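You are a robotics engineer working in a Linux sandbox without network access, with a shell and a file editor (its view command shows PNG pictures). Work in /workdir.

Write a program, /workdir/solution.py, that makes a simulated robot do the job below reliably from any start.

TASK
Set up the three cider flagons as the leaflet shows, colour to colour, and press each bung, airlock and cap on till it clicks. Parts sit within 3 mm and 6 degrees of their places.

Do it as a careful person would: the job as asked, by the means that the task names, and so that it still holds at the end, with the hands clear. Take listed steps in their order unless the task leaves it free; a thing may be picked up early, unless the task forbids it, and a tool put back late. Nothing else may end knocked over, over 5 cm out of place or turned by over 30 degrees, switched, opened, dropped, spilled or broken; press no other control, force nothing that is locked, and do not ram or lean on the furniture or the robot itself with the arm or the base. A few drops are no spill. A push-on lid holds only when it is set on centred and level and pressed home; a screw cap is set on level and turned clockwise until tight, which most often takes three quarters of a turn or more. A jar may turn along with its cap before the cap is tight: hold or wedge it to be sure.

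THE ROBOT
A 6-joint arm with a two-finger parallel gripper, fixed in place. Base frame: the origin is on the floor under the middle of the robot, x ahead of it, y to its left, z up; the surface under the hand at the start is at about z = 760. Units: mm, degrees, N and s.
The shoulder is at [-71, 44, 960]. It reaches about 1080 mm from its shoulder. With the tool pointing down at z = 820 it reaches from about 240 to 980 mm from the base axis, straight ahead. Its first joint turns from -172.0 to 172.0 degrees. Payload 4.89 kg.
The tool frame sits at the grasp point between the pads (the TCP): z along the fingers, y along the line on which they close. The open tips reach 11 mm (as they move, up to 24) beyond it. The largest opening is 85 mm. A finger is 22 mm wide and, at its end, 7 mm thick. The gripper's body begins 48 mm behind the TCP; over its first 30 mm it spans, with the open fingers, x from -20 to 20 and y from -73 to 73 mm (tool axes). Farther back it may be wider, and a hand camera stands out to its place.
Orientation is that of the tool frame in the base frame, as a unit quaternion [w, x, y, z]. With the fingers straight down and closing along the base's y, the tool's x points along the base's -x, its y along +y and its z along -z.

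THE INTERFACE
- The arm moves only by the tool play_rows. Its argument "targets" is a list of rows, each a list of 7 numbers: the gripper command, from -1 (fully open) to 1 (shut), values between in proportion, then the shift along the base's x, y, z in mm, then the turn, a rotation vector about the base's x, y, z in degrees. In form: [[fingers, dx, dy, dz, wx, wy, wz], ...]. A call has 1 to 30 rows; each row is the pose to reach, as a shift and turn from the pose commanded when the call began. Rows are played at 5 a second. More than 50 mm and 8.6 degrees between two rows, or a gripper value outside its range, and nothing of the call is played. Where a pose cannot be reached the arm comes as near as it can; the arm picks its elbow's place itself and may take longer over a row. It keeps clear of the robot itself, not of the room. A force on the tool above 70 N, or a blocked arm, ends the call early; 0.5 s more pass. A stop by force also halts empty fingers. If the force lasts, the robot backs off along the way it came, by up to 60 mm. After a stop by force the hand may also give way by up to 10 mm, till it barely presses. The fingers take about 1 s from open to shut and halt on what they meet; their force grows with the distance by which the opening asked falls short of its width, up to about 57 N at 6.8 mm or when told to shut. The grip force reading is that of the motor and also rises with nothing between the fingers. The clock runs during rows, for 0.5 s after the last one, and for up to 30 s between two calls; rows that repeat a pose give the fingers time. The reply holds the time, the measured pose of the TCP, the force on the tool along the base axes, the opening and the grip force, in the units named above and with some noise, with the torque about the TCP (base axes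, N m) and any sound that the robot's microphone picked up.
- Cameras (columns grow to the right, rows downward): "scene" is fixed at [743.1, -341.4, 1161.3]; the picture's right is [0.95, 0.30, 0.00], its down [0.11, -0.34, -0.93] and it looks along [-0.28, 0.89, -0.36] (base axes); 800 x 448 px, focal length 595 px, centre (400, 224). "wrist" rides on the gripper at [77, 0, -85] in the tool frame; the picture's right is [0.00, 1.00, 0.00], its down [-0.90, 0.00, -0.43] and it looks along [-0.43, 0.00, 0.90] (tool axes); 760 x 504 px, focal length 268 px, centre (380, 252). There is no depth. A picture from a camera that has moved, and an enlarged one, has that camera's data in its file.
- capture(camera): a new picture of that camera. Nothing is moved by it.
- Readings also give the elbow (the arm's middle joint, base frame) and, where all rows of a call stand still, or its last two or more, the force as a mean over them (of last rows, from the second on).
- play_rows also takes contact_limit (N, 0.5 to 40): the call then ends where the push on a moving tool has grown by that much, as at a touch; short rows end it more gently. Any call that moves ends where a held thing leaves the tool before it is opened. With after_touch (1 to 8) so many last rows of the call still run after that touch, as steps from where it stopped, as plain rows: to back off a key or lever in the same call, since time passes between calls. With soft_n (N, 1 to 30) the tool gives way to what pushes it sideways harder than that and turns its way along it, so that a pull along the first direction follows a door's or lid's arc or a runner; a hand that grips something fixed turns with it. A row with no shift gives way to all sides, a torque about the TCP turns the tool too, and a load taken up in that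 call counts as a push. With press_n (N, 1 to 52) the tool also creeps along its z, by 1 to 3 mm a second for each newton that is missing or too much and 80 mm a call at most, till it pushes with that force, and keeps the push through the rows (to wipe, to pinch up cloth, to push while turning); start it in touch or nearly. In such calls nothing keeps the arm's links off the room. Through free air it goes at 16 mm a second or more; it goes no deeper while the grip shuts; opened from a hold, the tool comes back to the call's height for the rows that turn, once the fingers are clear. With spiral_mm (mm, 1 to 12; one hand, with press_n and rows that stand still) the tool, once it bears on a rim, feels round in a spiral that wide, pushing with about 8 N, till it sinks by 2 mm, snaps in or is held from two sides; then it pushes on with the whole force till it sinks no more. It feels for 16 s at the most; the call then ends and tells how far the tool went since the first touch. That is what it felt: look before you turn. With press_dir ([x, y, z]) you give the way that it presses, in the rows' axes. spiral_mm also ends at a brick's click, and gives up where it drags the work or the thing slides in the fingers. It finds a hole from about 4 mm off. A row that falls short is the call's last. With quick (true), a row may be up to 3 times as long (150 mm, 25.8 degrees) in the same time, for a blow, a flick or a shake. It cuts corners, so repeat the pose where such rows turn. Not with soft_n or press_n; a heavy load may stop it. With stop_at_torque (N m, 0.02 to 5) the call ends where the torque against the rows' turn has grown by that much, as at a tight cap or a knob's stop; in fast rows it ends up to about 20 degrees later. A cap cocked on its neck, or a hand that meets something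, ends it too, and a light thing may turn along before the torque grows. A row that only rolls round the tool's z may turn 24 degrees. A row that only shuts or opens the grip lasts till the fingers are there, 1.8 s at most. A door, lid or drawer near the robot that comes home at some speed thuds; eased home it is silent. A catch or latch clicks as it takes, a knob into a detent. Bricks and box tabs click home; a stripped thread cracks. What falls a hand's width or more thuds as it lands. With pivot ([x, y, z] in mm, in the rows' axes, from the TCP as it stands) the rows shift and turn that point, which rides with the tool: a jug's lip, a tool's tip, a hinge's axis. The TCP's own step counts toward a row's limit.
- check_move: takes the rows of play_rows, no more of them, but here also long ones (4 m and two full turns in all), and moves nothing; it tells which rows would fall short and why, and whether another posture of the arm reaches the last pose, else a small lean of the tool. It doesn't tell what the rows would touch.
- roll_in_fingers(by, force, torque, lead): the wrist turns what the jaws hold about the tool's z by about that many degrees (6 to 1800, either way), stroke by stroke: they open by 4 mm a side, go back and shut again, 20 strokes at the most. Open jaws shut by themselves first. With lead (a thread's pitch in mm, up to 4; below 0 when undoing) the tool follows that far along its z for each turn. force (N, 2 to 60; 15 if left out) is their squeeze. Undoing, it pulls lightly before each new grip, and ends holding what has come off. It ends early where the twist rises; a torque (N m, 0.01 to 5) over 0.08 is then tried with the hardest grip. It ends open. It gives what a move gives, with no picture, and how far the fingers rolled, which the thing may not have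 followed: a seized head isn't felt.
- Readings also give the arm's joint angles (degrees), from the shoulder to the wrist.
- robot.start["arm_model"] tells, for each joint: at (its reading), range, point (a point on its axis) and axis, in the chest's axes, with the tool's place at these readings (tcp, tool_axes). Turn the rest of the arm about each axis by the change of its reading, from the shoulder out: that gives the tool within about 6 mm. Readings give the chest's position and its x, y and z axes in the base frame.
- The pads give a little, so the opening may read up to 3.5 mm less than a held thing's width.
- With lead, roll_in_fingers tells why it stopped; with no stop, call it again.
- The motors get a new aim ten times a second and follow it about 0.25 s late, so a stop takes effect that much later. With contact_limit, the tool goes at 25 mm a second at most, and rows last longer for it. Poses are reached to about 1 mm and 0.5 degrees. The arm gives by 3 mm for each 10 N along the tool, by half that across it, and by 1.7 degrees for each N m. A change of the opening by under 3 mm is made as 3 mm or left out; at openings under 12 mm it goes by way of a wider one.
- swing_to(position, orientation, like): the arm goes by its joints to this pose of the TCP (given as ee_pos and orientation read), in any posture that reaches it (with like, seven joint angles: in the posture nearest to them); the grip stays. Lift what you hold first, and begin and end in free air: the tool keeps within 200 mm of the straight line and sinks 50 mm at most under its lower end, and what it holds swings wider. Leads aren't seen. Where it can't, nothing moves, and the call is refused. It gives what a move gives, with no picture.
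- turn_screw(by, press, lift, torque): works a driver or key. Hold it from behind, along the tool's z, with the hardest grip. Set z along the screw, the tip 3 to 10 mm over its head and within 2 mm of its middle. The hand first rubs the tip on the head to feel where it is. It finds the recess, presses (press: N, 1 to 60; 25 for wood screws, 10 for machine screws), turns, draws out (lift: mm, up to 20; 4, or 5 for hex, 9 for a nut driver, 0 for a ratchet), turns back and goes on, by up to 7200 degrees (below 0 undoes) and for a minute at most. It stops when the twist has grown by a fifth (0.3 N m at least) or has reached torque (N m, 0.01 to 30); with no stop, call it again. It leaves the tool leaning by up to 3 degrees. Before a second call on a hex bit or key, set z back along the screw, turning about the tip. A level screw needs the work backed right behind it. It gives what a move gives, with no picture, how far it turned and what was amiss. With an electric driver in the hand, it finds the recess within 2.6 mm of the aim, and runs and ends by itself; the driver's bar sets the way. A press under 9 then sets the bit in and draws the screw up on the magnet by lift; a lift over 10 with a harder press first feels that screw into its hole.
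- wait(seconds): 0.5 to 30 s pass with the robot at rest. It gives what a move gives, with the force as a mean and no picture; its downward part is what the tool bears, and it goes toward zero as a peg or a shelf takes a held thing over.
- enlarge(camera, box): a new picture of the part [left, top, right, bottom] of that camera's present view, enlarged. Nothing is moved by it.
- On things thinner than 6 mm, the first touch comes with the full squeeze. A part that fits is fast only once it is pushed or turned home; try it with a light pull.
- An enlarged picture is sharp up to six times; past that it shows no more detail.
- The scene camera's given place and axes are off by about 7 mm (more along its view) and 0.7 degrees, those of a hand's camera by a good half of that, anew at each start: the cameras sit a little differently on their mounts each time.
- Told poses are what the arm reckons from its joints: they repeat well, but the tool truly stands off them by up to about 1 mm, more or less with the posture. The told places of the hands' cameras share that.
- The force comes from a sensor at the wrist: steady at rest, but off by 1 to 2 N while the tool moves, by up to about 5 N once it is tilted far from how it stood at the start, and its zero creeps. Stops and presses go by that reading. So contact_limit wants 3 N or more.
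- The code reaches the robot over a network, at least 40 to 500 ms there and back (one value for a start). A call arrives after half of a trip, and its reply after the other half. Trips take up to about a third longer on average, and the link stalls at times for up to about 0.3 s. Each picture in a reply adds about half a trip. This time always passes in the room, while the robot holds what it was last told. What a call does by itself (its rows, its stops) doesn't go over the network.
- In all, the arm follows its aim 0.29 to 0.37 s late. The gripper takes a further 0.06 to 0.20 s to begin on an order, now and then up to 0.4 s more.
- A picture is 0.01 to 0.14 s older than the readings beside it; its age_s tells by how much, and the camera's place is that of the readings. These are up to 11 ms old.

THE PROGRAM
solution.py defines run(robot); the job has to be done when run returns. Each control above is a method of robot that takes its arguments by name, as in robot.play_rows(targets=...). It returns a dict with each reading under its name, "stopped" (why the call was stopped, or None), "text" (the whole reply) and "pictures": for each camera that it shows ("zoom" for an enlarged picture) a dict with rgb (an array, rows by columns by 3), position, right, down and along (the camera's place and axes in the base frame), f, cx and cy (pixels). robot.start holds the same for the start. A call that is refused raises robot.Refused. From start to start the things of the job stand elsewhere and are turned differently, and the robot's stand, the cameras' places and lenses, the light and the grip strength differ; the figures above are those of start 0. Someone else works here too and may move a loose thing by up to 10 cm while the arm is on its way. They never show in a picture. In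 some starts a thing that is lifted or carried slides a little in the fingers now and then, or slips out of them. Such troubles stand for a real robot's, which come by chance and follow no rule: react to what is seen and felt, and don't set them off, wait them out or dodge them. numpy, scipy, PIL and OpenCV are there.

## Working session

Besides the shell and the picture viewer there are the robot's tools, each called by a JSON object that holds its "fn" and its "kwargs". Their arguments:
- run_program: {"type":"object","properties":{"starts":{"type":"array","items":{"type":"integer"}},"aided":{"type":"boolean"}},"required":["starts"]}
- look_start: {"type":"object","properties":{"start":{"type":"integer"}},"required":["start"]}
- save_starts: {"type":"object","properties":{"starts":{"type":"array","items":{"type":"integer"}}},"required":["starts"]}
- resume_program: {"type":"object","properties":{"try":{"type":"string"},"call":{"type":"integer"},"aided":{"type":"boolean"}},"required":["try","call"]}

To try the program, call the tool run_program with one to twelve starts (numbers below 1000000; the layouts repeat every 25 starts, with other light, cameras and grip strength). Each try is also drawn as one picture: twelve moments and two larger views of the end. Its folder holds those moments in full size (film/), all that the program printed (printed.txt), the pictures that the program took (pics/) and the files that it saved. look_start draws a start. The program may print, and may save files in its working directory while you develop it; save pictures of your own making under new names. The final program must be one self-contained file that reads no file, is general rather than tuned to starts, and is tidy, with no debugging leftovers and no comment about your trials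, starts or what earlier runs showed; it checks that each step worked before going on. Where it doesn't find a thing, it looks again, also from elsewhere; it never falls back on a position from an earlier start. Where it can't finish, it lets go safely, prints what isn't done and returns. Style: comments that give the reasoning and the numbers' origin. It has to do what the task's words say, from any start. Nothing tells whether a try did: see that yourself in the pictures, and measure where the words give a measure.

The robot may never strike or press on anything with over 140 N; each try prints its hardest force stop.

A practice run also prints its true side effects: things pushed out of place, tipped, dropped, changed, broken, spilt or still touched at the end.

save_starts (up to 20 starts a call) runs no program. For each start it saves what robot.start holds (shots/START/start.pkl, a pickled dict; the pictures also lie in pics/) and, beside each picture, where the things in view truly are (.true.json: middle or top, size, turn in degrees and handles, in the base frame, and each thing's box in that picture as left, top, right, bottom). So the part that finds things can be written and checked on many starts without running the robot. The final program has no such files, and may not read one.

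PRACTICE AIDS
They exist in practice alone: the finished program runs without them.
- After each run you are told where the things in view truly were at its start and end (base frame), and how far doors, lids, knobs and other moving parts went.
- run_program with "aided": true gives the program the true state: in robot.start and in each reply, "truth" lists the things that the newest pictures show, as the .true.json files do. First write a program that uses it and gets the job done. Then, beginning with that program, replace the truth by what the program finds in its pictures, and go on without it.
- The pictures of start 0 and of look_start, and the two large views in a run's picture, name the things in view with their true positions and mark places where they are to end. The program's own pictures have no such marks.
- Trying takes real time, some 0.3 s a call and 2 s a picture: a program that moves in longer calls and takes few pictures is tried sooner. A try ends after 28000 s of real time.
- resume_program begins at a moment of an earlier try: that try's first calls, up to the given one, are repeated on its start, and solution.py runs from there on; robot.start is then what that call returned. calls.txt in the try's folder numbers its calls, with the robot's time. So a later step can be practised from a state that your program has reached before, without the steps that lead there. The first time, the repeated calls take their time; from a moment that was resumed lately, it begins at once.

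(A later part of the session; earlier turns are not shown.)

{"fn": "run_program", "kwargs": {"starts": [1,2,8,13], "aided": true}}

```text
start 1: the program ran to its end; ended at 1816 s after 908 calls; force stops 0; side effects: none; picture: runs/026_start1/film.png
truly, at the start (base frame, mm): stoneware flagon middle [613.0, 686.0, 807.0], turned -80.0 degrees; stoneware flagon middle [817.0, 671.0, 807.0], turned -69.0 degrees; stoneware flagon middle [432.0, 661.0, 807.0], turned -129.0 degrees; bung middle [732.0, 550.0, 753.0], turned 52.0 degrees; airlock middle [535.0, 415.0, 756.0], turned -68.0 degrees; dust cap middle [652.0, 113.0, 746.0], turned -93.0 degrees; bung middle [412.0, 473.0, 753.0], turned 85.0 degrees; airlock middle [663.0, 316.0, 762.0], turned 148.0 degrees; dust cap middle [447.0, 269.0, 746.0], turned -94.0 degrees; bung middle [756.0, 454.0, 753.0], turned -10.0 degrees; airlock middle [673.0, 253.0, 756.0], turned 95.0 degrees; dust cap middle [468.0, 384.0, 746.0], turned -98.0 degrees; airlock stand middle [668.0, 215.0, 755.0], turned -90.0 degrees; cheese mould middle [558.0, 68.0, 771.0], turned -90.0 degrees
truly, at the end (base frame, mm): stoneware flagon middle [659.0, 542.0, 813.0], turned -89.0 degrees; stoneware flagon middle [659.0, 434.0, 813.0], turned -90.0 degrees; stoneware flagon middle [658.0, 328.0, 813.0], turned -90.0 degrees; bung middle [659.0, 542.0, 881.0], turned -2.0 degrees; airlock middle [659.0, 542.0, 907.0], turned 5.0 degrees; dust cap middle [659.0, 542.0, 940.0], turned -124.0 degrees; bung middle [659.0, 434.0, 881.0], turned 86.0 degrees; airlock middle [659.0, 434.0, 907.0], turned -80.0 degrees; dust cap middle [660.0, 434.0, 940.0], turned -137.0 degrees; bung middle [658.0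, 328.0, 881.0], turned 179.0 degrees; airlock middle [659.0, 328.0, 907.0], turned -47.0 degrees; dust cap middle [659.0, 328.0, 940.0], turned 93.0 degrees; cider flagons leaflet middle [890.0, 383.0, 873.0], turned -90.0 degrees
truly, parts that move: left balance pan turns from -10 (shut) to 10 (open) degrees: 0 at the start, 0 to 0 on the way, 0 at the end
350 Trying again: the yellow bung does not find its way in
595 Trying again: the red airlock is not on its flagon
908 All three flagons are set up.
908 end t 1816 cpu 98

start 2: the program ran to its end; ended at 1529 s after 762 calls; force stops 0; side effects: none; picture: runs/026_start2/film.png
truly, at the start (base frame, mm): stoneware flagon middle [524.0, 639.0, 807.0], turned 62.0 degrees; stoneware flagon middle [713.0, 808.0, 807.0], turned -156.0 degrees; stoneware flagon middle [475.0, 449.0, 807.0], turned -102.0 degrees; bung middle [667.0, 454.0, 753.0], turned 77.0 degrees; airlock middle [707.0, 591.0, 764.0], turned 128.0 degrees; dust cap middle [739.0, 161.0, 746.0], turned -77.0 degrees; bung middle [414.0, 519.0, 753.0], turned -53.0 degrees; airlock middle [828.0, 624.0, 756.0], turned 121.0 degrees; dust cap middle [648.0, 374.0, 746.0], turned -24.0 degrees; bung middle [703.0, 289.0, 753.0], turned 137.0 degrees; airlock middle [826.0, 331.0, 757.0], turned -134.0 degrees; dust cap middle [622.0, 501.0, 746.0], turned -163.0 degrees
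truly, at the end (base frame, mm): stoneware flagon middle [681.0, 602.0, 813.0], turned -45.0 degrees; stoneware flagon middle [758.0, 526.0, 813.0], turned -46.0 degrees; stoneware flagon middle [834.0, 448.0, 813.0], turned -45.0 degrees; bung middle [681.0, 602.0, 881.0], turned -137.0 degrees; airlock middle [681.0, 602.0, 907.0], turned 146.0 degrees; dust cap middle [681.0, 602.0, 940.0], turned 133.0 degrees; bung middle [758.0, 526.0, 881.0], turned 40.0 degrees; airlock middle [828.0, 624.0, 756.0], turned 121.0 degrees; dust cap middle [648.0, 374.0, 746.0], turned -24.0 degrees; bung middle [834.0, 448.0, 881.0], turned -46.0 degrees; airlock middle [834.0, 448.0, 907.0], turned -174.0 degrees; dust cap middle [834.0, 448.0, 940.0], turned -178.0 degrees
truly, parts that move: left balance pan turns from -10 (shut) to 10 (open) degrees: 0 at the start, 0 to 0 on the way, 0 at the end
59 Trying again: there is no room to take hold of the yellow airlock
65 Trying again: there is no room to take hold of the yellow airlock
71 Trying again: there is no room to take hold of the yellow airlock
77 Trying again: there is no room to take hold of the yellow airlock
83 Trying again: there is no room to take hold of the yellow airlock
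170 Trying again: the blue bung is no longer where it was seen
545 Trying again: no grasp brings the yellow airlock to its place
554 Trying again: no grasp brings the yellow airlock to its place
562 Trying again: no grasp brings the yellow airlock to its place
613 Trying again: no grasp brings the yellow airlock to its place
622 Trying again: no grasp brings the yellow airlock to its place
630 Trying again: no grasp brings the yellow airlock to its place
639 Trying again: no grasp brings the yellow airlock to its place
647 Trying again: no grasp brings the yellow airlock to its place
762 Not done: the yellow airlock is not in place; the yellow cap is not in place.
762 end t 1529 cpu 171

start 8: the program ran to its end; ended at 1574 s after 791 calls; force stops 0; side effects: none; picture: runs/026_start8/film.png
truly, at the start (base frame, mm): stoneware flagon middle [536.0, 752.0, 807.0], turned -3.0 degrees; stoneware flagon middle [631.0, 879.0, 807.0], turned 55.0 degrees; stoneware flagon middle [355.0, 536.0, 807.0], turned -50.0 degrees; bung middle [745.0, 228.0, 753.0], turned -133.0 degrees; airlock middle [723.0, 374.0, 756.0], turned 87.0 degrees; dust cap middle [888.0, 371.0, 746.0], turned -59.0 degrees; bung middle [613.0, 496.0, 753.0], turned -133.0 degrees; airlock middle [804.0, 636.0, 756.0], turned -128.0 degrees; dust cap middle [518.0, 301.0, 746.0], turned 80.0 degrees; bung middle [451.0, 598.0, 753.0], turned -148.0 degrees; airlock middle [982.0, 438.0, 756.0], turned -115.0 degrees; dust cap middle [615.0, 377.0, 746.0], turned 99.0 degrees; apple middle [77.0, 602.0, 793.0], turned -153.0 degrees
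truly, at the end (base frame, mm): stoneware flagon middle [612.0, 671.0, 813.0], turned -45.0 degrees; stoneware flagon middle [688.0, 595.0, 813.0], turned -47.0 degrees; stoneware flagon middle [764.0, 518.0, 813.0], turned -45.0 degrees; bung middle [612.0, 671.0, 881.0], turned 133.0 degrees; airlock middle [612.0, 671.0, 907.0], turned -45.0 degrees; dust cap middle [612.0, 671.0, 940.0], turned -14.0 degrees; bung middle [688.0, 595.0, 881.0], turned -140.0 degrees; airlock middle [688.0, 595.0, 907.0], turned -82.0 degrees; dust cap middle [688.0, 595.0, 940.0], turned -70.0 degrees; bung middle [764.0, 518.0, 881.0], turned -138.0 degrees; airlock middle [764.0, 518.0, 907.0], turned -51.0 degrees; dust cap middle [764.0, 519.0, 940.0], turned -111.0 degrees; airlock stand middle [851.0, 448.0, 755.0], turned -45.0 degrees
truly, parts that move: balance beam turns from 0 (shut) to 8 (open) degrees: -0 at the start, -0 to -0 on the way, -0 at the end; left balance pan turns from -10 (shut) to 10 (open) degrees: 0 at the start, 0 to 0 on the way, 0 at the end; right balance pan turns from -10 (shut) to 10 (open) degrees: 0 at the start, 0 to 0 on the way, 0 at the end
124 Trying again: the yellow bung is no longer where it was seen
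791 All three flagons are set up.
791 end t 1574 cpu 93

start 13: the program ran to its end; ended at 1425 s after 681 calls; force stops 0; side effects: none; picture: runs/026_start13/film.png
truly, at the start (base frame, mm): stoneware flagon middle [456.0, 689.0, 807.0], turned -22.0 degrees; stoneware flagon middle [557.0, 806.0, 807.0], turned -143.0 degrees; stoneware flagon middle [558.0, 454.0, 807.0], turned 127.0 degrees; bung middle [706.0, 341.0, 753.0], turned 135.0 degrees; airlock middle [794.0, 502.0, 781.0], turned 120.0 degrees; dust cap middle [801.0, 316.0, 746.0], turned -155.0 degrees; bung middle [503.0, 577.0, 753.0], turned 15.0 degrees; airlock middle [572.0, 287.0, 756.0], turned 175.0 degrees; dust cap middle [951.0, 429.0, 746.0], turned 147.0 degrees; bung middle [470.0, 487.0, 753.0], turned -93.0 degrees; airlock middle [811.0, 626.0, 756.0], turned -16.0 degrees; dust cap middle [755.0, 238.0, 746.0], turned -112.0 degrees
truly, at the end (base frame, mm): stoneware flagon middle [611.0, 674.0, 813.0], turned -43.0 degrees; stoneware flagon middle [687.0, 597.0, 813.0], turned -44.0 degrees; stoneware flagon middle [764.0, 520.0, 813.0], turned -47.0 degrees; bung middle [611.0, 674.0, 881.0], turned 45.0 degrees; airlock middle [611.0, 674.0, 907.0], turned 162.0 degrees; dust cap middle [611.0, 674.0, 940.0], turned -80.0 degrees; bung middle [687.0, 597.0, 881.0], turned -46.0 degrees; airlock middle [687.0, 597.0, 907.0], turned -90.0 degrees; dust cap middle [687.0, 597.0, 940.0], turned -123.0 degrees; bung middle [764.0, 520.0, 881.0], turned -138.0 degrees; airlock middle [764.0, 520.0, 907.0], turned -68.0 degrees; dust cap middle [764.0, 520.0, 940.0], turned 38.0 degrees; airlock stand middle [850.0, 448.0, 755.0], turned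 -45.0 degrees
truly, parts that move: left balance pan turns from -10 (shut) to 10 (open) degrees: 0 at the start, 0 to 0 on the way, 0 at the end; balance beam turns from 0 (shut) to 8 (open) degrees: -0 at the start, -0 to -0 on the way, -0 at the end; right balance pan turns from -10 (shut) to 10 (open) degrees: 0 at the start, 0 to 0 on the way, 0 at the end
681 All three flagons are set up.
681 end t 1425 cpu 82
```

```bash
cd /workdir; sed -n '5,200p' runs/026_start1/say.txt | cut -c1-170 | awk '$1>235 && $1<680'
```

```text
242 t522   label 1.00 red err [ 0.5 -0.8  0.9] tilt 0/0 label -1 bungrel -3
242 t522   stack red astray 20.0 err [ 0.5 -0.8  0.9] tilt 0/0 label -1 bungrel -3 [-107.7    0.2    6. ]
242 t522   hand at red flagon 117.5 lean 0
258 t555   label 1.00 red err [0.6 0.  0.9] tilt 0/0 label -1 bungrel -4
258 t555   stack red astray 0.0 err [0.6 0.  0.9] tilt 0/0 label -1 bungrel -4 [-107.6    0.3    6. ]
265 t567 inspect yellow bung at [ -37.9 -246.    13. ] err [ 1.2 -0.   0.4] tilt 0/0 m0.97 
265 t567   take cost 1.6 lean 0/0 open 49/49
274 t584   held gap 22.8/31N m0.89 moved [-1.   0.2 -0.5] [0.  0.1 0. ] err [ 0.5 -0.   0.7] tilt 0/0
276 t589   held gap 22.8/30N m0.84 moved [ 0.1  0.1 -0.1] [-0.   0.1  0. ] err [-0.3  0.2  1. ] tilt 0/0
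279 t595   sunk to 11.1 F [ 0.3 -0.6  1.1] gap 30.7 stack [0.3 0.6] err [0.7 0.1 0.9] ti
281 t599   sunk to 10.8 F [ 0.5 -0.7  3.6] gap 30.7 stack [0.3 0.6] err [0.7 0.1 0.9] ti
283 t602   sunk to 10.8 F [ 1.2 -0.1  3.2] gap 30.7 stack [0.3 0.6] err [0.7 0.1 0.9] ti
285 t606   sunk to 10.9 F [ 1.  -0.3  3.4] gap 30.7 stack [0.3 0.6] err [0.7 0.1 0.9] ti
288 t610   held gap 30.7/58N m0.91 moved [-0.4 -0.  -0.9] [ 0.  -1.4 -0. ] err [ 0.5 -0.7  1.5] tilt 2/4
292 t616   sunk to 12.3 F [ 0.4 -0.6  1.2] gap 30.7 stack [0.2 0.6] err [0.6 0.2 0.9] ti
294 t620   sunk to 12.2 F [ 0.2 -0.7  2.5] gap 30.7 stack [0.2 0.6] err [0.6 0.2 0.9] ti
296 t623   sunk to 12.0 F [ 0.  -1.2  3.8] gap 30.7 stack [0.2 0.6] err [0.6 0.2 0.9] ti
298 t627   sunk to 12.1 F [ 0.  -0.8  4.1] gap 30.7 stack [0.2 0.6] err [0.6 0.2 0.9] ti
301 t631   held gap 30.7/58N m0.86 moved [ 0.1 -0.  -0. ] [ 0.  -0.4 -0. ] err [ 0.2 -0.1  1.3] tilt 1/2
305 t638   sunk to 12.6 F [-0.1 -1.1  0.3] gap 30.7 stack [0.  0.6] err [0.7 0.4 0.9] ti
307 t641   sunk to 11.7 F [ 0.2 -0.9  1.4] gap 30.5 stack [0.  0.6] err [0.7 0.4 0.9] ti
309 t644   sunk to 11.5 F [ 0.7 -0.8  1.9] gap 30.5 stack [0.  0.6] err [0.7 0.4 0.9] ti
311 t648   sunk to 11.3 F [ 0.9 -0.9  2.5] gap 30.5 stack [0.  0.6] err [0.7 0.4 0.9] ti
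314 t652   held gap 30.5/58N m0.88 moved [ 0.  -0.  -0.9] [ 0.  -0.4 -0. ] err [ 1.7 -0.3  2. ] tilt 1/8
317 t657   sunk to 13.7 F [ 0.8 -1.4  0.7] gap 30.5 stack [-0.6  0.7] err [ 0.7 -0.   0.9]
319 t661   sunk to 13.5 F [ 0.2 -1.3  0.5] gap 30.5 stack [-0.6  0.7] err [ 0.7 -0.   0.9]
321 t664   sunk to 13.0 F [ 0.4 -1.2  0. ] gap 30.5 stack [-0.6  0.7] err [ 0.7 -0.   0.9]
323 t667   sunk to 12.9 F [ 0.7 -0.4  0.5] gap 30.5 stack [-0.6  0.7] err [ 0.7 -0.   0.9]
326 t672   held gap 30.5/57N m0.90 moved [ 0.  -0.  -0.4] [ 0.  -0.2 -0. ] err [ 1.1 -0.4  2.4] tilt 0/10
330 t678   sunk to 12.9 F [ 1.1 -1.4  0.3] gap 30.5 stack [-0.7  0.5] err [0.5 0.2 0.9] ti
332 t682   sunk to 12.9 F [ 1.4 -3.5  2.2] gap 30.0 stack [-0.7  0.5] err [0.5 0.2 0.9] ti
334 t685   sunk to 12.0 F [ 1.3 -1.2  5.1] gap 28.8 stack [-0.7  0.5] err [0.5 0.2 0.9] ti
336 t688   sunk to 12.0 F [ 0.7 -2.2  4.1] gap 28.8 stack [-0.7  0.5] err [0.5 0.2 0.9] ti
339 t693   held gap 28.8/56N m0.89 moved [ 0.5  0.  -0.6] [-0.  -0.2  0. ] err [ 0.9 -0.7  1.4] tilt 0/2
343 t699   sunk to 12.8 F [ 0.3 -0.4  0.7] gap 28.8 stack [-1.4  0.4] err [ 0.4 -0.2  0.9]
345 t703   sunk to 12.6 F [ 0.2 -0.6  3. ] gap 28.8 stack [-1.4  0.4] err [ 0.4 -0.2  0.9]
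347 t706   sunk to 12.0 F [ 0.  -1.2  3.6] gap 28.8 stack [-1.4  0.4] err [ 0.4 -0.2  0.9]
349 t710   sunk to 12.1 F [ 0.  -1.   3.8] gap 28.8 stack [-1.4  0.4] err [ 0.4 -0.2  0.9]
350 t712 >>> Trying again: the yellow bung does not find its way in
350 t712 PUT ASIDE yellow bung
350 t712   replanned 23 0.0
352 t717   held gap 28.8/56N m0.88 moved [-0.  -0.  -0.2] [-0.  -0.1  0. ] err [ 1.2 -0.6  2.6] tilt 0/2
354 t723   sunk to 1.9 F [ 0.1 -0.9  0.2] gap 28.8 stack [-1.4  0.4] err [1.4 0.8 0.9] ti
362 t736 inspect yellow bung at [ -61.6 -250.7   13. ] err [ 0.5 -0.3  0.4] tilt 0/0 m0.97 
362 t736   take cost 1.6 lean 0/0 open 49/49
371 t754   held gap 22.3/24N m0.89 moved [ 0.1  0.2 -1.2] [ 0.  -0.3  0. ] err [0.1 0.2 1.7] tilt 0/0
373 t759   held gap 22.3/24N m0.89 moved [ 0.3  0.1 -0.4] [-0. -0.  0.] err [0.4 0.1 1.8] tilt 0/1
377 t766   sunk to 12.2 F [ 0.5 -0.7  1.9] gap 28.3 stack [0. 0.] err [ 1.1 -0.6  0.9]
379 t770   sunk to 11.5 F [ 0.7 -0.4  3.8] gap 28.3 stack [0. 0.] err [ 1.1 -0.6  0.9]
381 t773   sunk to 11.3 F [ 0.6 -0.6  3.4] gap 28.3 stack [0. 0.] err [ 1.1 -0.6  0.9]
383 t776   sunk to 11.5 F [ 0.4 -0.8  3.4] gap 28.3 stack [0. 0.] err [ 1.1 -0.6  0.9]
386 t781   held gap 28.3/58N m0.90 moved [ 0.3  0.  -0.7] [-0.  -0.2  0. ] err [1.4 0.2 2.7] tilt 0/0
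389 t786   sunk to 12.9 F [ 0.4 -0.3  2.2] gap 28.3 stack [-0.4  0.2] err [ 1.2 -0.2  0.9]
391 t789   sunk to 12.4 F [ 0.7 -0.4  4. ] gap 28.3 stack [-0.4  0.2] err [ 1.2 -0.2  0.9]
393 t793   sunk to 8.5 F [ 1.5 -0.1 -3. ] gap 28.3 stack [-0.4  0.2] err [ 1.2 -0.2  0.9]
395 t796   sunk to 8.3 F [ 1.3 -0.4  1. ] gap 28.3 stack [-0.4  0.2] err [ 1.2 -0.2  0.9]
404 t808    ! ['heard: snap']  F [-3.6, -2.0, 28.9]
407 t814   hand at yellow bung 26 lean 0
411 t824   sunk to -0.6 F [ 0.5 -1.   0.9] gap 0.0 
412 t826   pressed yellow bung clicked
412 t826   hand at yellow bung 15.5 lean 0
431 t853   turned home yellow bung
439 t868   label 0.34 yellow err [ 0.5 -0.6  0.9] tilt 0/0 label -1 bungrel -4
442 t878   label 1.00 yellow err [ 0.5 -0.6  0.9] tilt 0/0 label -0 bungrel -4
442 t878   stack yellow astray -35.2 err [ 0.5 -0.6  0.9] tilt 0/0 label -0 bungrel -4 [-1.   0.5  6. ]
442 t878   hand at yellow flagon 117.5 lean 0
458 t912   label 1.00 yellow err [0.3 0.  0.9] tilt 0/0 label -0 bungrel -4
458 t912   stack yellow astray 0.0 err [0.3 0.  0.9] tilt 0/0 label -0 bungrel -4 [0.4 0.3 6. ]
464 t923 inspect blue bung at [-19.8  96.9  13. ] err [-0.  -0.   0.4] tilt 0/0 m0.96 
464 t923   take cost 2.4 lean 0/0 open 49/49
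473 t942   held gap 23.3/28N m0.86 moved [ 0.1  0.1 -0.4] [-0.   0.1  0. ] err [-0.4  0.6  0.3] tilt 0/0
477 t954   held gap 23.3/28N m0.89 moved [ 0.   0.1 -0.1] [-0.   0.3  0. ] err [-0.  -0.4  0.5] tilt 0/0
480 t960   sunk to 11.3 F [-1.4 -0.5  2.9] gap 30.0 stack [107.7   0.3] err [ 1.  -0.3  0.9]
482 t963   sunk to 10.2 F [ 0.3 -0.3  1.9] gap 28.8 stack [107.7   0.3] err [ 1.  -0.3  0.9]
484 t966   sunk to 6.4 F [ 0.9 -0.8 -3.6] gap 28.8 stack [107.7   0.3] err [ 1.  -0.3  0.9]
486 t970   sunk to 6.2 F [ 1.3 -0.2  0.5] gap 28.8 stack [107.7   0.3] err [ 1.  -0.3  0.9]
494 t980    ! ['heard: snap']  F [-4.1, -5.4, 27.1]
497 t986   hand at blue bung 26 lean 0
502 t997   sunk to -0.3 F [ 0.5 -0.3  0.2] gap 0.0 
503 t999   pressed blue bung clicked
503 t999   hand at blue bung 15.5 lean 0
523 t1031   turned home blue bung
530 t1043   label 1.00 blue err [0.  0.5 0.9] tilt 0/0 label -1 bungrel -2
530 t1043   stack blue astray -24.3 err [0.  0.5 0.9] tilt 0/0 label -1 bungrel -2 [106.9   0.3   6. ]
530 t1043   hand at blue flagon 117.5 lean 0
545 t1075   label 1.00 blue err [ 0.5 -0.2  0.9] tilt 0/0 label -0 bungrel -2
545 t1075   stack blue astray -6.0 err [ 0.5 -0.2  0.9] tilt 0/0 label -0 bungrel -2 [106.6  -0.3   6. ]
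545 t1075   hand at blue flagon 117.5 lean 0
561 t1106   label 1.00 blue err [0.6 0.1 0.9] tilt 0/0 label -0 bungrel -2
561 t1106   stack blue astray 0.0 err [0.6 0.1 0.9] tilt 0/0 label -0 bungrel -2 [106.3  -0.2   6. ]
567 t1116 inspect red airlock at [  20.  -123.8   15.8] err [ 0.2 -0.2  0.2] tilt 92/91 m0.94 free
567 t1116   take cost 6.0 lean 32/60 open 50/50
576 t1132   held gap 31.9/37N m0.83 moved [-0.1  0.2 -0.2] [0.1 0.1 0.1] err [-0.4  0.1  1. ] tilt 92/91
579 t1143   held gap 31.9/36N m0.37 moved [ 9.7 -0.1 15.6] [-0.1  2.8 -0.1] err [18.1  0.1  0.5] tilt 3/1
579 t1143   replanned 11 3.3
581 t1147   held gap 31.9/37N m0.09 moved [ 0.  -0.1  0. ] [ 0. -0.  0.] err [17.8 -1.5 -0.1] tilt 0/2
584 t1152   sunk to 19.2 F [-1.   0.8 -1.6] gap 31.9 stack [-107.9    0.1] err [0.4 0.4 0.9] ti
586 t1156   sunk to 4.8 F [-1.1 -0.6 -2.3] gap 31.9 stack [-107.9    0.1] err [0.4 0.4 0.9] ti
587 t1158    ! ['heard: thud']  F [0.6, -0.2, -1.8]
588 t1160   hand at red airlock 70 lean 0
594 t1174   sunk to -9.3 F [ 0.  -0.7  0.6] gap 22.1 
595 t1176 >>> Trying again: the red airlock is not on its flagon
607 t1205 search 0 missing []
613 t1219 inspect red airlock at [-82.5 -79.2  22.3] err [ 1.1 -0.9  0.7] tilt 102/102 m0.91 free
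613 t1219   take cost 6.5 lean 42/60 open 50/50
622 t1236   held gap 31.9/33N m0.85 moved [-0.4  0.2 -1. ] [-0.   0.1  0. ] err [-0.6 -0.6  1. ] tilt 102/102
625 t1246   held gap 31.9/33N m0.80 moved [-0.4 -0.   0.3] [ 0.  -0.6 -0. ] err [ 0.7 -1.1  0.7] tilt 0/0
629 t1254   sunk to 1.4 F [1.4 1.2 3.5] gap 31.9 stack [-107.2    0.9] err [ 1.2 -0.4  0.9]
631 t1258   hand at red airlock 70 lean 0
635 t1268   sunk to 0.5 F [ 0.  -0.7  0.9] gap 22.1 
643 t1279    ! ['heard: snap']  F [-4.2, -0.7, 32.6]
645 t1283   sunk to -0.7 F [ 0.3 -0.9  1.1] gap 22.1 
646 t1285   pressed red airlock clicked
654 t1302   label 1.00 red err [0.7 0.2 0.9] tilt 0/0 label -0 bungrel -3
654 t1302   stack red astray 1.0 err [0.7 0.2 0.9] tilt 0/0 label -0 bungrel -3 [-107.8    0.3    6. ]
660 t1312 inspect yellow airlock at [  50.9 -286.    15.8] err [ 0.9 -0.7  0.3] tilt 90/90 m0.83 free
660 t1312   take cost 4.4 lean 45/45 open 50/50
669 t1330   held gap 31.7/33N m0.88 moved [-0.5  0.1 -0.4] [ 0.   0.1 -0. ] err [-0.4  1.   1.4] tilt 90/90
672 t1338   held gap 31.7/33N m0.91 moved [ 0.3  0.1 -0.5] [ 0.1  0.  -0.1] err [ 0.2 -1.5  0.5] tilt 0/0
676 t1346   sunk to 1.6 F [3.2 0.9 2.6] gap 31.7 stack [0.9 0.4] err [ 0.4 -0.5  0.9]
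678 t1350   hand at yellow airlock 70 lean 0
```

View /workdir/runs/026_start2/film.png

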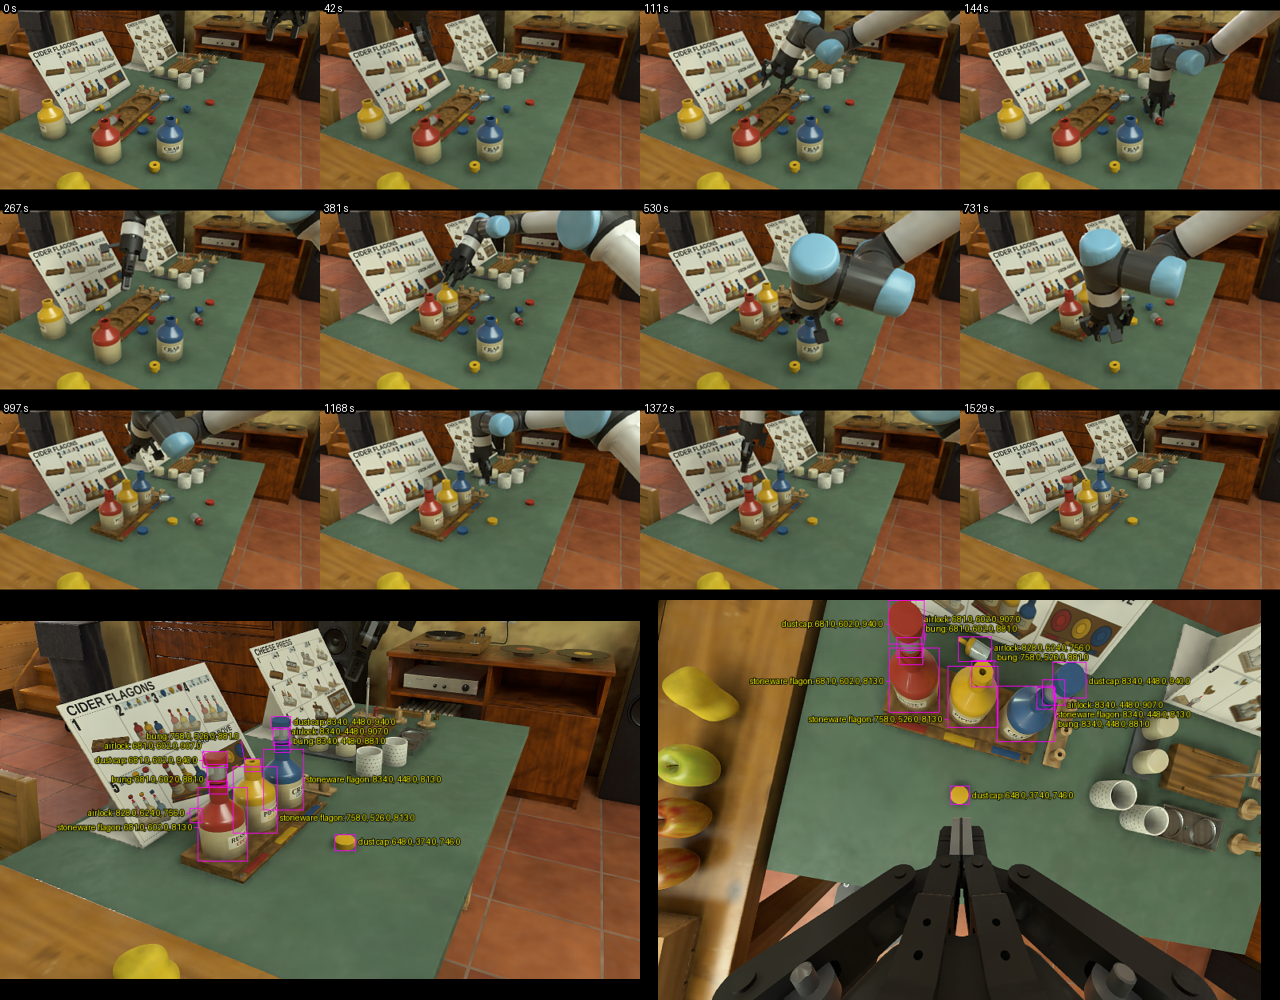

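```bash
cd /workdir && for r in 016 017 018 019 020 021; do echo == $r; cut -c1-150 runs/${r}_start3/x.txt | head -42; done
```

```text
== 016
start xy [577.1 639.2] h 18.9 F [-0.   0.1  0.4] gap 30.5/50 
    stoneware flagon [576.0, 638.0, 813.0] 0
    bung [578.0, 639.0, 901.0] 0
d xy [577.  639.2] h 15.3 F [-0.8  0.5  0.1] gap 30.5/50 
d xy [577.  639.1] h 13.8 F [-0.8  0.2  0.1] gap 30.5/50 
d xy [577.1 639.4] h 13.0 F [-0.4 -0.1  0.3] gap 30.5/49 
d xy [576.9 639.2] h 11.9 F [-0.3 -0.3 -0.1] gap 30.5/50 
d xy [577.4 638.2] h 10.8 F [-0.8 -0.1 -0.4] gap 30.5/50 
d xy [577.  638.5] h 9.9 F [-0.9  0.3  0.1] gap 30.0/50 
d xy [577.  638.5] h 9.7 F [-0.7  0.1  2.1] gap 30.0/50 
d xy [576.9 638.5] h 9.7 F [-0.6 -0.2  4.4] gap 30.0/50 
d xy [576.9 638.5] h 9.6 F [-0.8 -0.4  5.9] gap 30.0/50 
d xy [576.9 638.5] h 9.6 F [-1.  -0.5  7.7] gap 30.0/50 
d xy [576.9 638.5] h 9.6 F [-1.2 -0.6  9.4] gap 30.0/50 
d xy [576.9 638.5] h 9.6 F [-1.4 -0.9 11.3] gap 30.0/50 
d xy [576.9 638.5] h 9.6 F [-1.6 -1.1 12.9] gap 30.0/50 
d xy [576.9 638.5] h 9.6 F [-1.8 -1.3 14.8] gap 30.0/50 
d xy [576.8 638.4] h 9.6 F [-2.  -1.4 16.5] gap 30.0/50 
d xy [576.8 638.4] h 9.4 F [-2.3 -1.6 18. ] gap 30.0/50 
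d xy [576.8 638.3] h 9.0 F [-2.4 -1.8 19. ] gap 30.0/50 
d xy [576.8 638.3] h 8.8 F [-2.4 -1.8 19.7] gap 30.0/50 
d xy [576.9 638.4] h 8.2 F [-2.7 -2.  20.9] gap 30.0/50 
d xy [576.9 638.4] h 7.9 F [-2.8 -2.1 21.6] gap 30.0/50 
d xy [576.8 638.2] h 7.4 F [-2.9 -2.3 22.8] gap 30.0/50 
d xy [576.8 638.2] h 7.1 F [-3.  -2.3 23.4] gap 30.0/49 
d xy [577.2 638.3] h 4.5 F [-2.1 -1.8 20.6] gap 30.0/50 
d xy [577.2 638.3] h 4.5 F [-3.2 -2.3 21.9] gap 30.0/50 
d xy [577.2 638.3] h 4.5 F [-3.5 -2.5 23.8] gap 30.0/50 
d xy [577.2 638.3] h 4.5 F [-3.8 -2.7 25.5] gap 30.0/50 
d xy [577.3 638.2] h 4.5 F [-4.  -3.  27.3] gap 30.0/50 
d xy [577.3 638.2] h 4.5 F [-4.2 -3.2 29.1] gap 30.0/50 
d xy [577.3 638.2] h 4.5 F [-4.5 -3.4 30.9] gap 30.0/50 
d xy [577.3 638.2] h 4.5 F [-4.7 -3.7 32.6] gap 30.0/49 
d xy [576.8 638.4] h -4.0 F [-3.7 -2.  22.2] gap 28.8/48 
d xy [576.8 638.4] h -4.0 F [-3.1 -1.6 22. ] gap 28.8/48 
d xy [576.8 638.4] h -4.0 F [-3.2 -1.7 23.8] gap 28.8/48 
d xy [576.8 638.4] h -4.0 F [-3.5 -1.9 25.6] gap 28.8/48 
d xy [576.8 638.4] h -4.0 F [-3.8 -2.1 27.3] gap 28.8/47 
d xy [576.8 638.4] h -4.0 F [-4.  -2.4 29. ] gap 28.8/47 
d xy [576.8 638.4] h -4.0 F [-4.2 -2.6 30.8] gap 28.8/48 
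d xy [576.8 638.4] h -4.0 F [-4.5 -2.8 32.5] gap 28.8/48 
d xy [576.8 638.5] h -4.0 F [-4.8 -3.  34.3] gap 28.8/47 
== 017
start xy [576.1 639.7] h 16.5 F [-0.5  0.6 -0.1] gap 30.0/50 
    stoneware flagon [577.0, 638.0, 813.0] 0
    bung [577.0, 639.0, 899.0] 1
d xy [576.  639.7] h 12.9 F [-0.5  0.1 -0.6] gap 30.0/50 
d xy [576.1 639.5] h 11.5 F [-0.6  0.1 -0.4] gap 30.0/50 
d xy [576.1 639.7] h 10.5 F [-0.7  0.2 -0.6] gap 30.0/50 
d xy [575.9 639.7] h 9.7 F [-0.5  0.1  0.1] gap 30.0/50 
d xy [575.9 639.6] h 9.3 F [-0.6  0.4 -0.8] gap 29.5/50 
d xy [575.6 639.2] h 9.0 F [-1.8 -0.9  2.6] gap 29.3/47 
d xy [575.7 639.2] h 9.0 F [-3.  -1.1  3.9] gap 29.3/47 
d xy [575.6 639.1] h 9.0 F [-3.9 -1.7  6. ] gap 29.3/48 
d xy [575.6 639.1] h 9.0 F [-4.1 -1.8  7.8] gap 29.3/48 
d xy [575.6 639.1] h 9.0 F [-4.3 -2.   9.5] gap 28.8/48 
d xy [575.6 639.1] h 9.0 F [-4.5 -2.2 11.2] gap 28.8/48 
d xy [575.6 639.1] h 9.0 F [-4.6 -2.5 13. ] gap 28.8/48 
d xy [575.6 639.1] h 8.8 F [-4.8 -2.6 14.5] gap 28.8/48 
d xy [575.6 639.1] h 8.8 F [-5.1 -2.8 16.4] gap 28.8/47 
d xy [575.6 639.1] h 8.8 F [-5.3 -3.  18.2] gap 28.8/48 
d xy [575.6 639.1] h 8.7 F [-5.4 -3.2 19.9] gap 28.8/47 
d xy [575.5 639. ] h 7.5 F [-5.6 -3.5 20. ] gap 28.8/48 
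d xy [575.9 639.1] h 4.4 F [-5.2 -5.3 17.6] gap 28.8/48 
d xy [575.9 639.1] h 4.4 F [-5.  -5.5 17.3] gap 28.8/48 
d xy [575.8 639. ] h 4.4 F [-4.8 -5.  18.8] gap 28.8/48 
d xy [575.7 638.9] h 4.4 F [-3.3 -3.1 19.9] gap 28.8/48 
d xy [575.8 639. ] h 4.4 F [-5.9 -6.1 22.4] gap 28.8/48 
d xy [575.8 638.9] h 4.4 F [-5.9 -4.  24. ] gap 28.8/47 
d xy [575.8 639. ] h 4.4 F [-6.5 -6.7 25.9] gap 28.8/48 
d xy [575.8 638.9] h 4.3 F [-6.4 -4.6 27.5] gap 28.8/47 
d xy [575.8 639. ] h 4.3 F [-6.9 -7.1 29.4] gap 28.8/47 
d xy [575.7 639. ] h 4.3 F [-5.  -6.8 30.9] gap 28.8/48 
d xy [575.9 639. ] h 4.2 F [-7.1 -7.6 32.9] gap 28.8/47 
d xy [575.9 638.9] h 4.1 F [-5.4 -7.5 34.3] gap 28.8/48 
d xy [575.9 638.9] h 4.1 F [-5.8 -7.8 35.9] gap 28.8/47 
d xy [575.8 638.9] h 4.1 F [-6.2 -8.  37.5] gap 28.8/48 
d xy [576.  638.9] h 3.9 F [-6.2 -8.3 39. ] gap 28.8/47 
d xy [576.2 638.8] h 3.5 F [-6.  -8.7 40.2] gap 28.8/47 
d xy [576.5 638.8] h 3.3 F [-6.3 -8.7 40.7] gap 28.8/47 
d xy [576.8 638.7] h 2.8 F [-6.3 -8.9 42.2] gap 28.8/48 
d xy [576.8 638.7] h 2.6 F [-4.9 -8.8 44. ] gap 28.8/47 
d xy [576.9 638.7] h 2.0 F [-4.8 -8.9 45.3] gap 28.8/48 
    stoneware flagon [577.0, 638.0, 813.0] 0
    bung [577.0, 638.0, 887.0] 2
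== 018
grip xy [577.3 638.6] h 34.8 F [-0.5  0.1 -1.2] gap 49.2/0 
     [('stone', [577.0, 638.0, 813.0], 0), ('bung', [577.0, 639.0, 881.0], 0)]
grip xy [576.4 638.6] h 0.1 F [-0.3  0.9 -0.5] gap 28.3/41 
pull xy [576.2 638.7] h 1.6 F [ 0.   0.8 -0.8] gap 28.3/41 
pull xy [576.4 638.8] h 3.1 F [ 0.   0.9 -0.6] gap 28.3/41 
pull xy [576.6 638.9] h 4.5 F [ 0.1  0.7 -0.6] gap 28.3/42 
pull xy [576.3 638.7] h 6.0 F [ 0.3  0.6 -0.6] gap 28.3/41 
pull xy [576.3 638.8] h 7.5 F [-0.3  0.5 -0.7] gap 28.3/41 
     [('stone', [577.0, 638.0, 813.0], 0), ('bung', [577.0, 638.0, 888.0], 0)]
grip xy [576.3 638.8] h 7.5 F [-0.4  0.5 -0.6] gap 48.7/0 
     [('stone', [577.0, 638.0, 813.0], 0), ('bung', [577.0, 638.0, 881.0], 0)]
touch xy [576.8 638.6] h 10.3 F [-0.4  0.1 -0.3] gap 0.0/40 stopped in row 11: the force on the tool
press xy [576.7 638.6] h 10.3 F [-1.  -0.2  4.5] gap 0.0/39 
press xy [576.7 638.6] h 10.3 F [-1.8 -1.4  9.9] gap 0.0/40 
press xy [576.8 638.5] h 10.3 F [-2.7 -2.1 15.1] gap 0.0/40 
press xy [576.8 638.5] h 10.3 F [-3.6 -2.6 20.2] gap 0.0/40 
press xy [576.8 638.5] h 10.3 F [-4.1 -3.2 25.7] gap 0.0/40 
press xy [576.8 638.5] h 10.3 F [-5.1 -4.  31.1] gap 0.0/40 
press xy [576.8 638.5] h 10.3 F [-5.7 -4.7 36.3] gap 0.0/40 
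press xy [576.8 638.5] h 10.3 F [-6.3 -5.1 41.8] gap 0.0/40 
press xy [576.8 638.5] h 10.3 F [-6.8 -6.  46.9] gap 0.0/40 
press xy [576.8 638.5] h 10.3 F [-7.8 -6.6 52.1] gap 0.0/40 
     [('stone', [577.0, 638.0, 813.0], 0), ('bung', [577.0, 638.0, 881.0], 0)]
grip xy [576.5 638.9] h 34.9 F [ 0.3  0.5 -1.1] gap 49.2/0 
     [('stone', [577.0, 638.0, 813.0], 0), ('bung', [577.0, 638.0, 881.0], 0)]
grip xy [576.6 638.8] h 0.4 F [-0.6  0.  -1. ] gap 28.8/43 
pull xy [576.4 639. ] h 1.1 F [-0.5  0.1 -0.9] gap 28.8/43 
pull xy [576.3 639. ] h 2.7 F [-0.2  0.5 -0.7] gap 28.8/43 
     [('stone', [577.0, 638.0, 813.0], 0), ('bung', [577.0, 638.0, 883.0], 0)]
grip xy [576.3 639. ] h 2.7 F [-0.2  0.5 -0.6] gap 48.7/0 
     [('stone', [577.0, 638.0, 813.0], 0), ('bung', [577.0, 638.0, 881.0], 0)]
touch xy [576.3 639.2] h 10.4 F [-0.2  0.4  0. ] gap 0.0/40 stopped in row 11: the force on the tool
press xy [576.3 639.2] h 10.4 F [-1.  -0.4  5. ] gap 0.0/40 
press xy [576.2 639.2] h 10.3 F [-1.8 -0.9  9.9] gap 0.0/40 
press xy [576.2 639.2] h 10.3 F [-2.7 -1.5 15.2] gap 0.0/40 
press xy [576.2 639.2] h 10.3 F [-3.4 -2.2 20.5] gap 0.0/40 
press xy [576.2 639.2] h 10.3 F [-4.  -2.9 25.7] gap 0.0/40 
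press xy [576.2 639.2] h 10.3 F [-4.7 -3.6 31.1] gap 0.0/40 
press xy [576.2 639.2] h 10.3 F [-5.6 -4.2 36.3] gap 0.0/40 
press xy [576.2 639.2] h 10.3 F [-6.1 -5.1 41.9] gap 0.0/40 
press xy [576.2 639.2] h 10.3 F [-6.8 -5.8 47.2] gap 0.0/40 
press xy [576.2 639.2] h 10.3 F [-7.5 -6.1 52.5] gap 0.0/40 
== 019
grip xy [577.3 638.6] h 34.8 F [-0.5  0.1 -1.2] gap 49.2/0 
grip xy [576.4 638.6] h 0.2 F [-0.3  1.1 -0.3] gap 28.8/42 
lift xy [576.4 638.8] h 7.5 F [-0.7 -0.1 -1.2] gap 28.8/42 
[41.6, 50.1, 0.0, 51.1, 101.2, 89.9, -138.4]
0 h 2.5 F -0.6 back 7.1 [('stone', [577.0, 638.0, 813.0], -48.0), ('bung', [577.0, 638.0, 888.0], -157.0)] []
1 h 6.6 F 6.7 back 6.6 [('stone', [577.0, 639.0, 813.0], -49.0), ('bung', [577.0, 639.0, 888.0], -145.0)] []
2 h 6.6 F 7.1 back 6.6 [('stone', [577.0, 639.0, 813.0], -49.0), ('bung', [577.0, 639.0, 888.0], -133.0)] []
3 h 6.9 F 5.9 back 6.9 [('stone', [577.0, 639.0, 813.0], -42.0), ('bung', [577.0, 639.0, 888.0], -121.0)] []
4 h 6.9 F 6.3 back 6.9 [('stone', [576.0, 639.0, 813.0], -40.0), ('bung', [576.0, 639.0, 888.0], -120.0)] []
5 h 6.8 F 6.3 back 7.1 [('stone', [576.0, 639.0, 814.0], -41.0), ('bung', [575.0, 639.0, 888.0], -120.0)] []
6 h 7.0 F 8.2 back 7.2 [('stone', [575.0, 639.0, 814.0], -41.0), ('bung', [575.0, 640.0, 888.0], -120.0)] []
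7 h 7.1 F 8.0 back 7.3 [('stone', [575.0, 640.0, 814.0], -41.0), ('bung', [575.0, 641.0, 888.0], -120.0)] []
8 h 7.5 F 7.8 back 7.6 [('stone', [575.0, 640.0, 815.0], -41.0), ('bung', [574.0, 641.0, 889.0], -120.0)] []
9 h 8.1 F 8.4 back 8.1 [('stone', [575.0, 640.0, 815.0], -40.0), ('bung', [573.0, 642.0, 889.0], -120.0)] []
10 h 8.2 F 9.9 back 8.3 [('stone', [574.0, 640.0, 815.0], -40.0), ('bung', [573.0, 643.0, 889.0], -120.0)] []
11 h 8.6 F 9.9 back 8.7 [('stone', [574.0, 641.0, 815.0], -40.0), ('bung', [572.0, 644.0, 890.0], -119.0)] []
12 h 9.0 F 10.0 back 9.1 [('stone', [574.0, 641.0, 816.0], -40.0), ('bung', [571.0, 645.0, 890.0], -119.0)] []
13 h 9.0 F 10.9 back 9.3 [('stone', [573.0, 642.0, 816.0], -40.0), ('bung', [571.0, 646.0, 890.0], -119.0)] []
14 h 9.7 F 11.4 back 9.7 [('stone', [573.0, 642.0, 816.0], -40.0), ('bung', [570.0, 646.0, 890.0], -119.0)] []
15 h 9.7 F 11.3 back 9.8 [('stone', [573.0, 643.0, 817.0], -40.0), ('bung', [569.0, 647.0, 891.0], -119.0)] []
16 h 9.9 F 11.3 back 10.0 [('stone', [572.0, 643.0, 817.0], -40.0), ('bung', [568.0, 648.0, 891.0], -119.0)] []
17 h 9.8 F 12.9 back 10.0 [('stone', [572.0, 643.0, 817.0], -40.0), ('bung', [567.0, 649.0, 891.0], -119.0)] []
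18 h 10.5 F 13.1 back 10.5 [('stone', [572.0, 644.0, 817.0], -40.0), ('bung', [567.0, 649.0, 891.0], -119.0)] []
19 h 10.6 F 12.7 back 10.6 [('stone', [571.0, 644.0, 818.0], -40.0)] []
== 020
0 {'ston': ([577.0, 638.0, 813.0], -48.0, 0), 'bung': ([577.0, 638.0, 881.0], -172.0, 0)} rel -124.0 []
1 {'ston': ([577.0, 638.0, 813.0], -48.0, 0), 'bung': ([577.0, 638.0, 881.0], 176.0, 0)} rel -136.0 []
2 {'ston': ([577.0, 638.0, 813.0], -48.0, 0), 'bung': ([577.0, 638.0, 881.0], 158.0, 0)} rel -154.0 []
3 {'ston': ([577.0, 638.0, 813.0], -45.0, 0), 'bung': ([577.0, 638.0, 888.0], 144.0, 0)} rel -171.0 []
4 {'ston': ([577.0, 638.0, 813.0], -44.0, 0), 'bung': ([577.0, 638.0, 890.0], 133.0, 43)} rel 177.0 []
5 {'ston': ([577.0, 637.0, 813.0], -46.0, 0), 'bung': ([577.0, 637.0, 890.0], 120.0, 40)} rel 166.0 []
6 {'ston': ([576.0, 636.0, 813.0], -47.0, 0), 'bung': ([576.0, 636.0, 890.0], 110.0, 38)} rel 157.0 []
7 {'ston': ([576.0, 636.0, 813.0], -47.0, 0), 'bung': ([576.0, 635.0, 890.0], 96.0, 38)} rel 143.0 []
8 {'ston': ([576.0, 636.0, 813.0], -48.0, 0), 'bung': ([576.0, 635.0, 889.0], 84.0, 35)} rel 132.0 []
9 {'ston': ([576.0, 636.0, 813.0], -48.0, 0), 'bung': ([575.0, 637.0, 891.0], 65.0, 54)} rel 113.0 []
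10 {'ston': ([575.0, 637.0, 813.0], -49.0, 0), 'bung': ([575.0, 637.0, 891.0], 53.0, 55)} rel 102.0 []
11 {'ston': ([575.0, 637.0, 813.0], -50.0, 0), 'bung': ([575.0, 637.0, 891.0], 36.0, 52)} rel 86.0 []
12 {'ston': ([575.0, 638.0, 813.0], -50.0, 0), 'bung': ([576.0, 639.0, 892.0], 7.0, 74)} rel 57.0 []
13 {'ston': ([575.0, 638.0, 813.0], -50.0, 0), 'bung': ([576.0, 639.0, 892.0], -8.0, 73)} rel 42.0 []
14 {'ston': ([575.0, 638.0, 813.0], -50.0, 0), 'bung': ([576.0, 639.0, 891.0], -18.0, 62)} rel 32.0 []
15 {'ston': ([575.0, 638.0, 813.0], -50.0, 0), 'bung': ([575.0, 639.0, 891.0], -29.0, 55)} rel 21.0 []
16 {'ston': ([575.0, 638.0, 813.0], -50.0, 0), 'bung': ([575.0, 638.0, 891.0], -43.0, 55)} rel 7.0 []
17 {'ston': ([575.0, 638.0, 813.0], -51.0, 0), 'bung': ([576.0, 639.0, 891.0], -61.0, 60)} rel -10.0 []
18 {'ston': ([576.0, 638.0, 813.0], -51.0, 0), 'bung': ([576.0, 639.0, 891.0], -74.0, 57)} rel -23.0 []
== 021
0 {'ston': ([577.0, 638.0, 813.0], -48.0, 0), 'bung': ([577.0, 638.0, 881.0], -167.0, 0)} rel -119.0 [-0.07, 0.04, 0.02] []
1 {'ston': ([577.0, 638.0, 813.0], -48.0, 0), 'bung': ([577.0, 638.0, 881.0], -178.0, 0)} rel -130.0 [-0.05, -0.08, 0.02] []
2 {'ston': ([577.0, 638.0, 813.0], -48.0, 0), 'bung': ([577.0, 638.0, 881.0], 173.0, 0)} rel -139.0 [-0.05, -0.05, 0.03] []
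3 {'ston': ([577.0, 638.0, 813.0], -48.0, 0), 'bung': ([577.0, 638.0, 881.0], 162.0, 0)} rel -150.0 [-0.13, 0.05, 0.03] []
4 {'ston': ([577.0, 638.0, 813.0], -48.0, 0), 'bung': ([577.0, 638.0, 881.0], 153.0, 0)} rel -159.0 [-0.04, -0.01, 0.03] []
5 {'ston': ([577.0, 638.0, 813.0], -47.0, 0), 'bung': ([577.0, 638.0, 881.0], 140.0, 0)} rel -173.0 [-0.14, -0.1, 0.03] ['turn heard: snap']
6 {'ston': ([577.0, 638.0, 813.0], -47.0, 0), 'bung': ([577.0, 638.0, 881.0], 133.0, 0)} rel -180.0 [-0.16, 0.03, 0.09] []
7 {'ston': ([576.0, 638.0, 813.0], -54.0, 0), 'bung': ([576.0, 638.0, 881.0], 126.0, 0)} rel -180.0 [-0.09, 0.07, 0.12] []
8 {'ston': ([576.0, 638.0, 813.0], -57.0, 0), 'bung': ([576.0, 638.0, 881.0], 116.0, 0)} rel 173.0 [-0.1, -0.01, 0.08] []
9 {'ston': ([577.0, 638.0, 813.0], -67.0, 0), 'bung': ([577.0, 638.0, 881.0], 105.0, 0)} rel 172.0 [-0.1, -0.07, 0.09] []
10 {'ston': ([576.0, 638.0, 813.0], -78.0, 0), 'bung': ([576.0, 638.0, 881.0], 95.0, 0)} rel 173.0 [-0.04, 0.06, 0.06] []
11 {'ston': ([576.0, 638.0, 813.0], -88.0, 0), 'bung': ([576.0, 638.0, 881.0], 84.0, 0)} rel 172.0 [-0.07, -0.19, 0.08] []
12 {'ston': ([577.0, 638.0, 813.0], -99.0, 0), 'bung': ([577.0, 638.0, 881.0], 73.0, 0)} rel 172.0 [-0.01, 0.1, 0.05] []
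13 {'ston': ([577.0, 638.0, 813.0], -106.0, 0), 'bung': ([577.0, 638.0, 881.0], 66.0, 0)} rel 172.0 [-0.05, -0.06, 0.11] []
14 {'ston': ([576.0, 638.0, 813.0], -116.0, 0), 'bung': ([576.0, 638.0, 881.0], 56.0, 0)} rel 172.0 [-0.02, -0.1, 0.08] []
15 {'ston': ([576.0, 638.0, 813.0], -127.0, 0), 'bung': ([576.0, 638.0, 881.0], 46.0, 0)} rel 173.0 [-0.15, 0.01, 0.07] []
16 {'ston': ([576.0, 638.0, 813.0], -137.0, 0), 'bung': ([576.0, 638.0, 881.0], 35.0, 0)} rel 172.0 [0.01, -0.01, 0.1] []
17 {'ston': ([576.0, 638.0, 813.0], -148.0, 0), 'bung': ([576.0, 638.0, 881.0], 25.0, 0)} rel 173.0 [-0.19, -0.07, 0.08] []
18 {'ston': ([576.0, 638.0, 813.0], -158.0, 0), 'bung': ([576.0, 638.0, 881.0], 14.0, 0)} rel 172.0 [0.01, 0.01, 0.12] []
19 {'ston': ([576.0, 638.0, 813.0], -168.0, 0), 'bung': ([576.0, 638.0, 881.0], 4.0, 0)} rel 172.0 [-0.09, -0.11, 0.07] []
20 {'ston': ([576.0, 638.0, 813.0], -179.0, 0), 'bung': ([576.0, 638.0, 881.0], -6.0, 0)} rel 173.0 [0.08, -0.09, 0.12] []
21 {'ston': ([576.0, 639.0, 813.0], 171.0, 0), 'bung': ([576.0, 639.0, 881.0], -17.0, 0)} rel 172.0 [-0.06, -0.02, 0.06] []
22 {'ston': ([576.0, 639.0, 813.0], 164.0, 0), 'bung': ([576.0, 639.0, 881.0], -24.0, 0)} rel 172.0 [-0.12, 0.05, 0.09] []
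23 {'ston': ([576.0, 638.0, 813.0], 156.0, 0), 'bung': ([576.0, 638.0, 881.0], -32.0, 0)} rel 172.0 [-0.12, 0.1, 0.15] []
24 {'ston': ([575.0, 638.0, 813.0], 150.0, 0), 'bung': ([575.0, 638.0, 881.0], -38.0, 0)} rel 172.0 [-0.09, 0.02, 0.16] []
25 {'ston': ([576.0, 639.0, 813.0], 144.0, 0), 'bung': ([576.0, 639.0, 881.0], -46.0, 0)} rel 170.0 [-0.04, -0.01, 0.1] []
26 {'ston': ([576.0, 639.0, 813.0], 137.0, 0), 'bung': ([576.0, 639.0, 881.0], -53.0, 0)} rel 170.0 [-0.12, 0.13, 0.19] []
```

```bash
cd /workdir && for s in 1 2 8 13; do echo == $s; grep -E "inspect .* bung|sunk|snap|pop|astray|pressed" runs/026_start$s/say.txt | awk '/inspect .* bung/{p=1} /pressed.*airlock/{p=0} p' | awk '/inspect/{printf "\n%s %s %s: ", $1,$4,$5} /sunk/{printf "%s ", $5} /snap/{printf "SNAP "} /pop/{printf "POP "} /pressed/{printf "[%s] ", $6} /astray/{printf "(a%s r%s) ", $6, $(NF-3)$(NF-2)}'; echo; done
```

```text
== 1

180 red bung: -0.2 -0.7 [SILENT] SNAP (a20.0 r[-107.70.2) (a0.0 r[-107.60.3) 
265 yellow bung: 11.1 10.8 10.8 10.9 12.3 12.2 12.0 12.1 12.6 11.7 11.5 11.3 13.7 13.5 13.0 12.9 12.9 12.9 12.0 12.0 12.8 12.6 12.0 12.1 1.9 
362 yellow bung: 12.2 11.5 11.3 11.5 12.9 12.4 8.5 8.3 SNAP -0.6 [clicked] (a-35.2 r[-1.0.5) (a0.0 r[0.40.3) 
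464 blue bung: 11.3 10.2 6.4 6.2 SNAP -0.3 [clicked] (a-24.3 r[106.90.3) (a-6.0 r[106.6-0.3) (a0.0 r[106.3-0.2) 19.2 4.8 -9.3 1.4 0.5 SNAP -0.7 
== 2

189 blue bung: 0.2 0.5 (a1.1 r[108.5-0.7) 
245 red bung: 9.1 6.0 5.7 5.6 SNAP -1.0 [clicked] (a-12.7 r[-108.9-0.6) (a1.0 r[-108.9-1.2) 
330 yellow bung: 0.4 -0.8 [SILENT] SNAP (a14.0 r[-1.2-0.7) (a-1.0 r[-1.-0.5) 
414 blue bung: -0.4 -2.1 [SILENT] SNAP (a5.1 r[108.2-1.1) (a0.0 r[107.9-1.5) 1.1 0.3 SNAP -0.9 
== 8

240 red bung: -0.3 -1.0 [SILENT] SNAP (a2.9 r[-106.9-1.1) (a0.0 r[-106.7-0.9) 
320 yellow bung: 10.1 9.8 6.0 6.2 SNAP -1.0 [clicked] (a-16.9 r0.6-0.8) (a-2.0 r0.5-1.7) 
409 blue bung: 11.5 8.5 9.4 8.1 SNAP -0.6 [clicked] (a-35.3 r[108.4-0.4) (a0.0 r[108.3-1.2) 1.5 0.3 SNAP -0.9 
== 13

183 red bung: -0.3 -0.8 [SILENT] SNAP (a2.2 r[-108.70.1) 
249 yellow bung: 1.1 -0.8 [SILENT] SNAP (a1.1 r[-1.-0.8) 
322 blue bung: -0.2 -0.7 [SILENT] SNAP (a-1.7 r[108.8-0.5) 1.1 0.5 SNAP -0.4 
```

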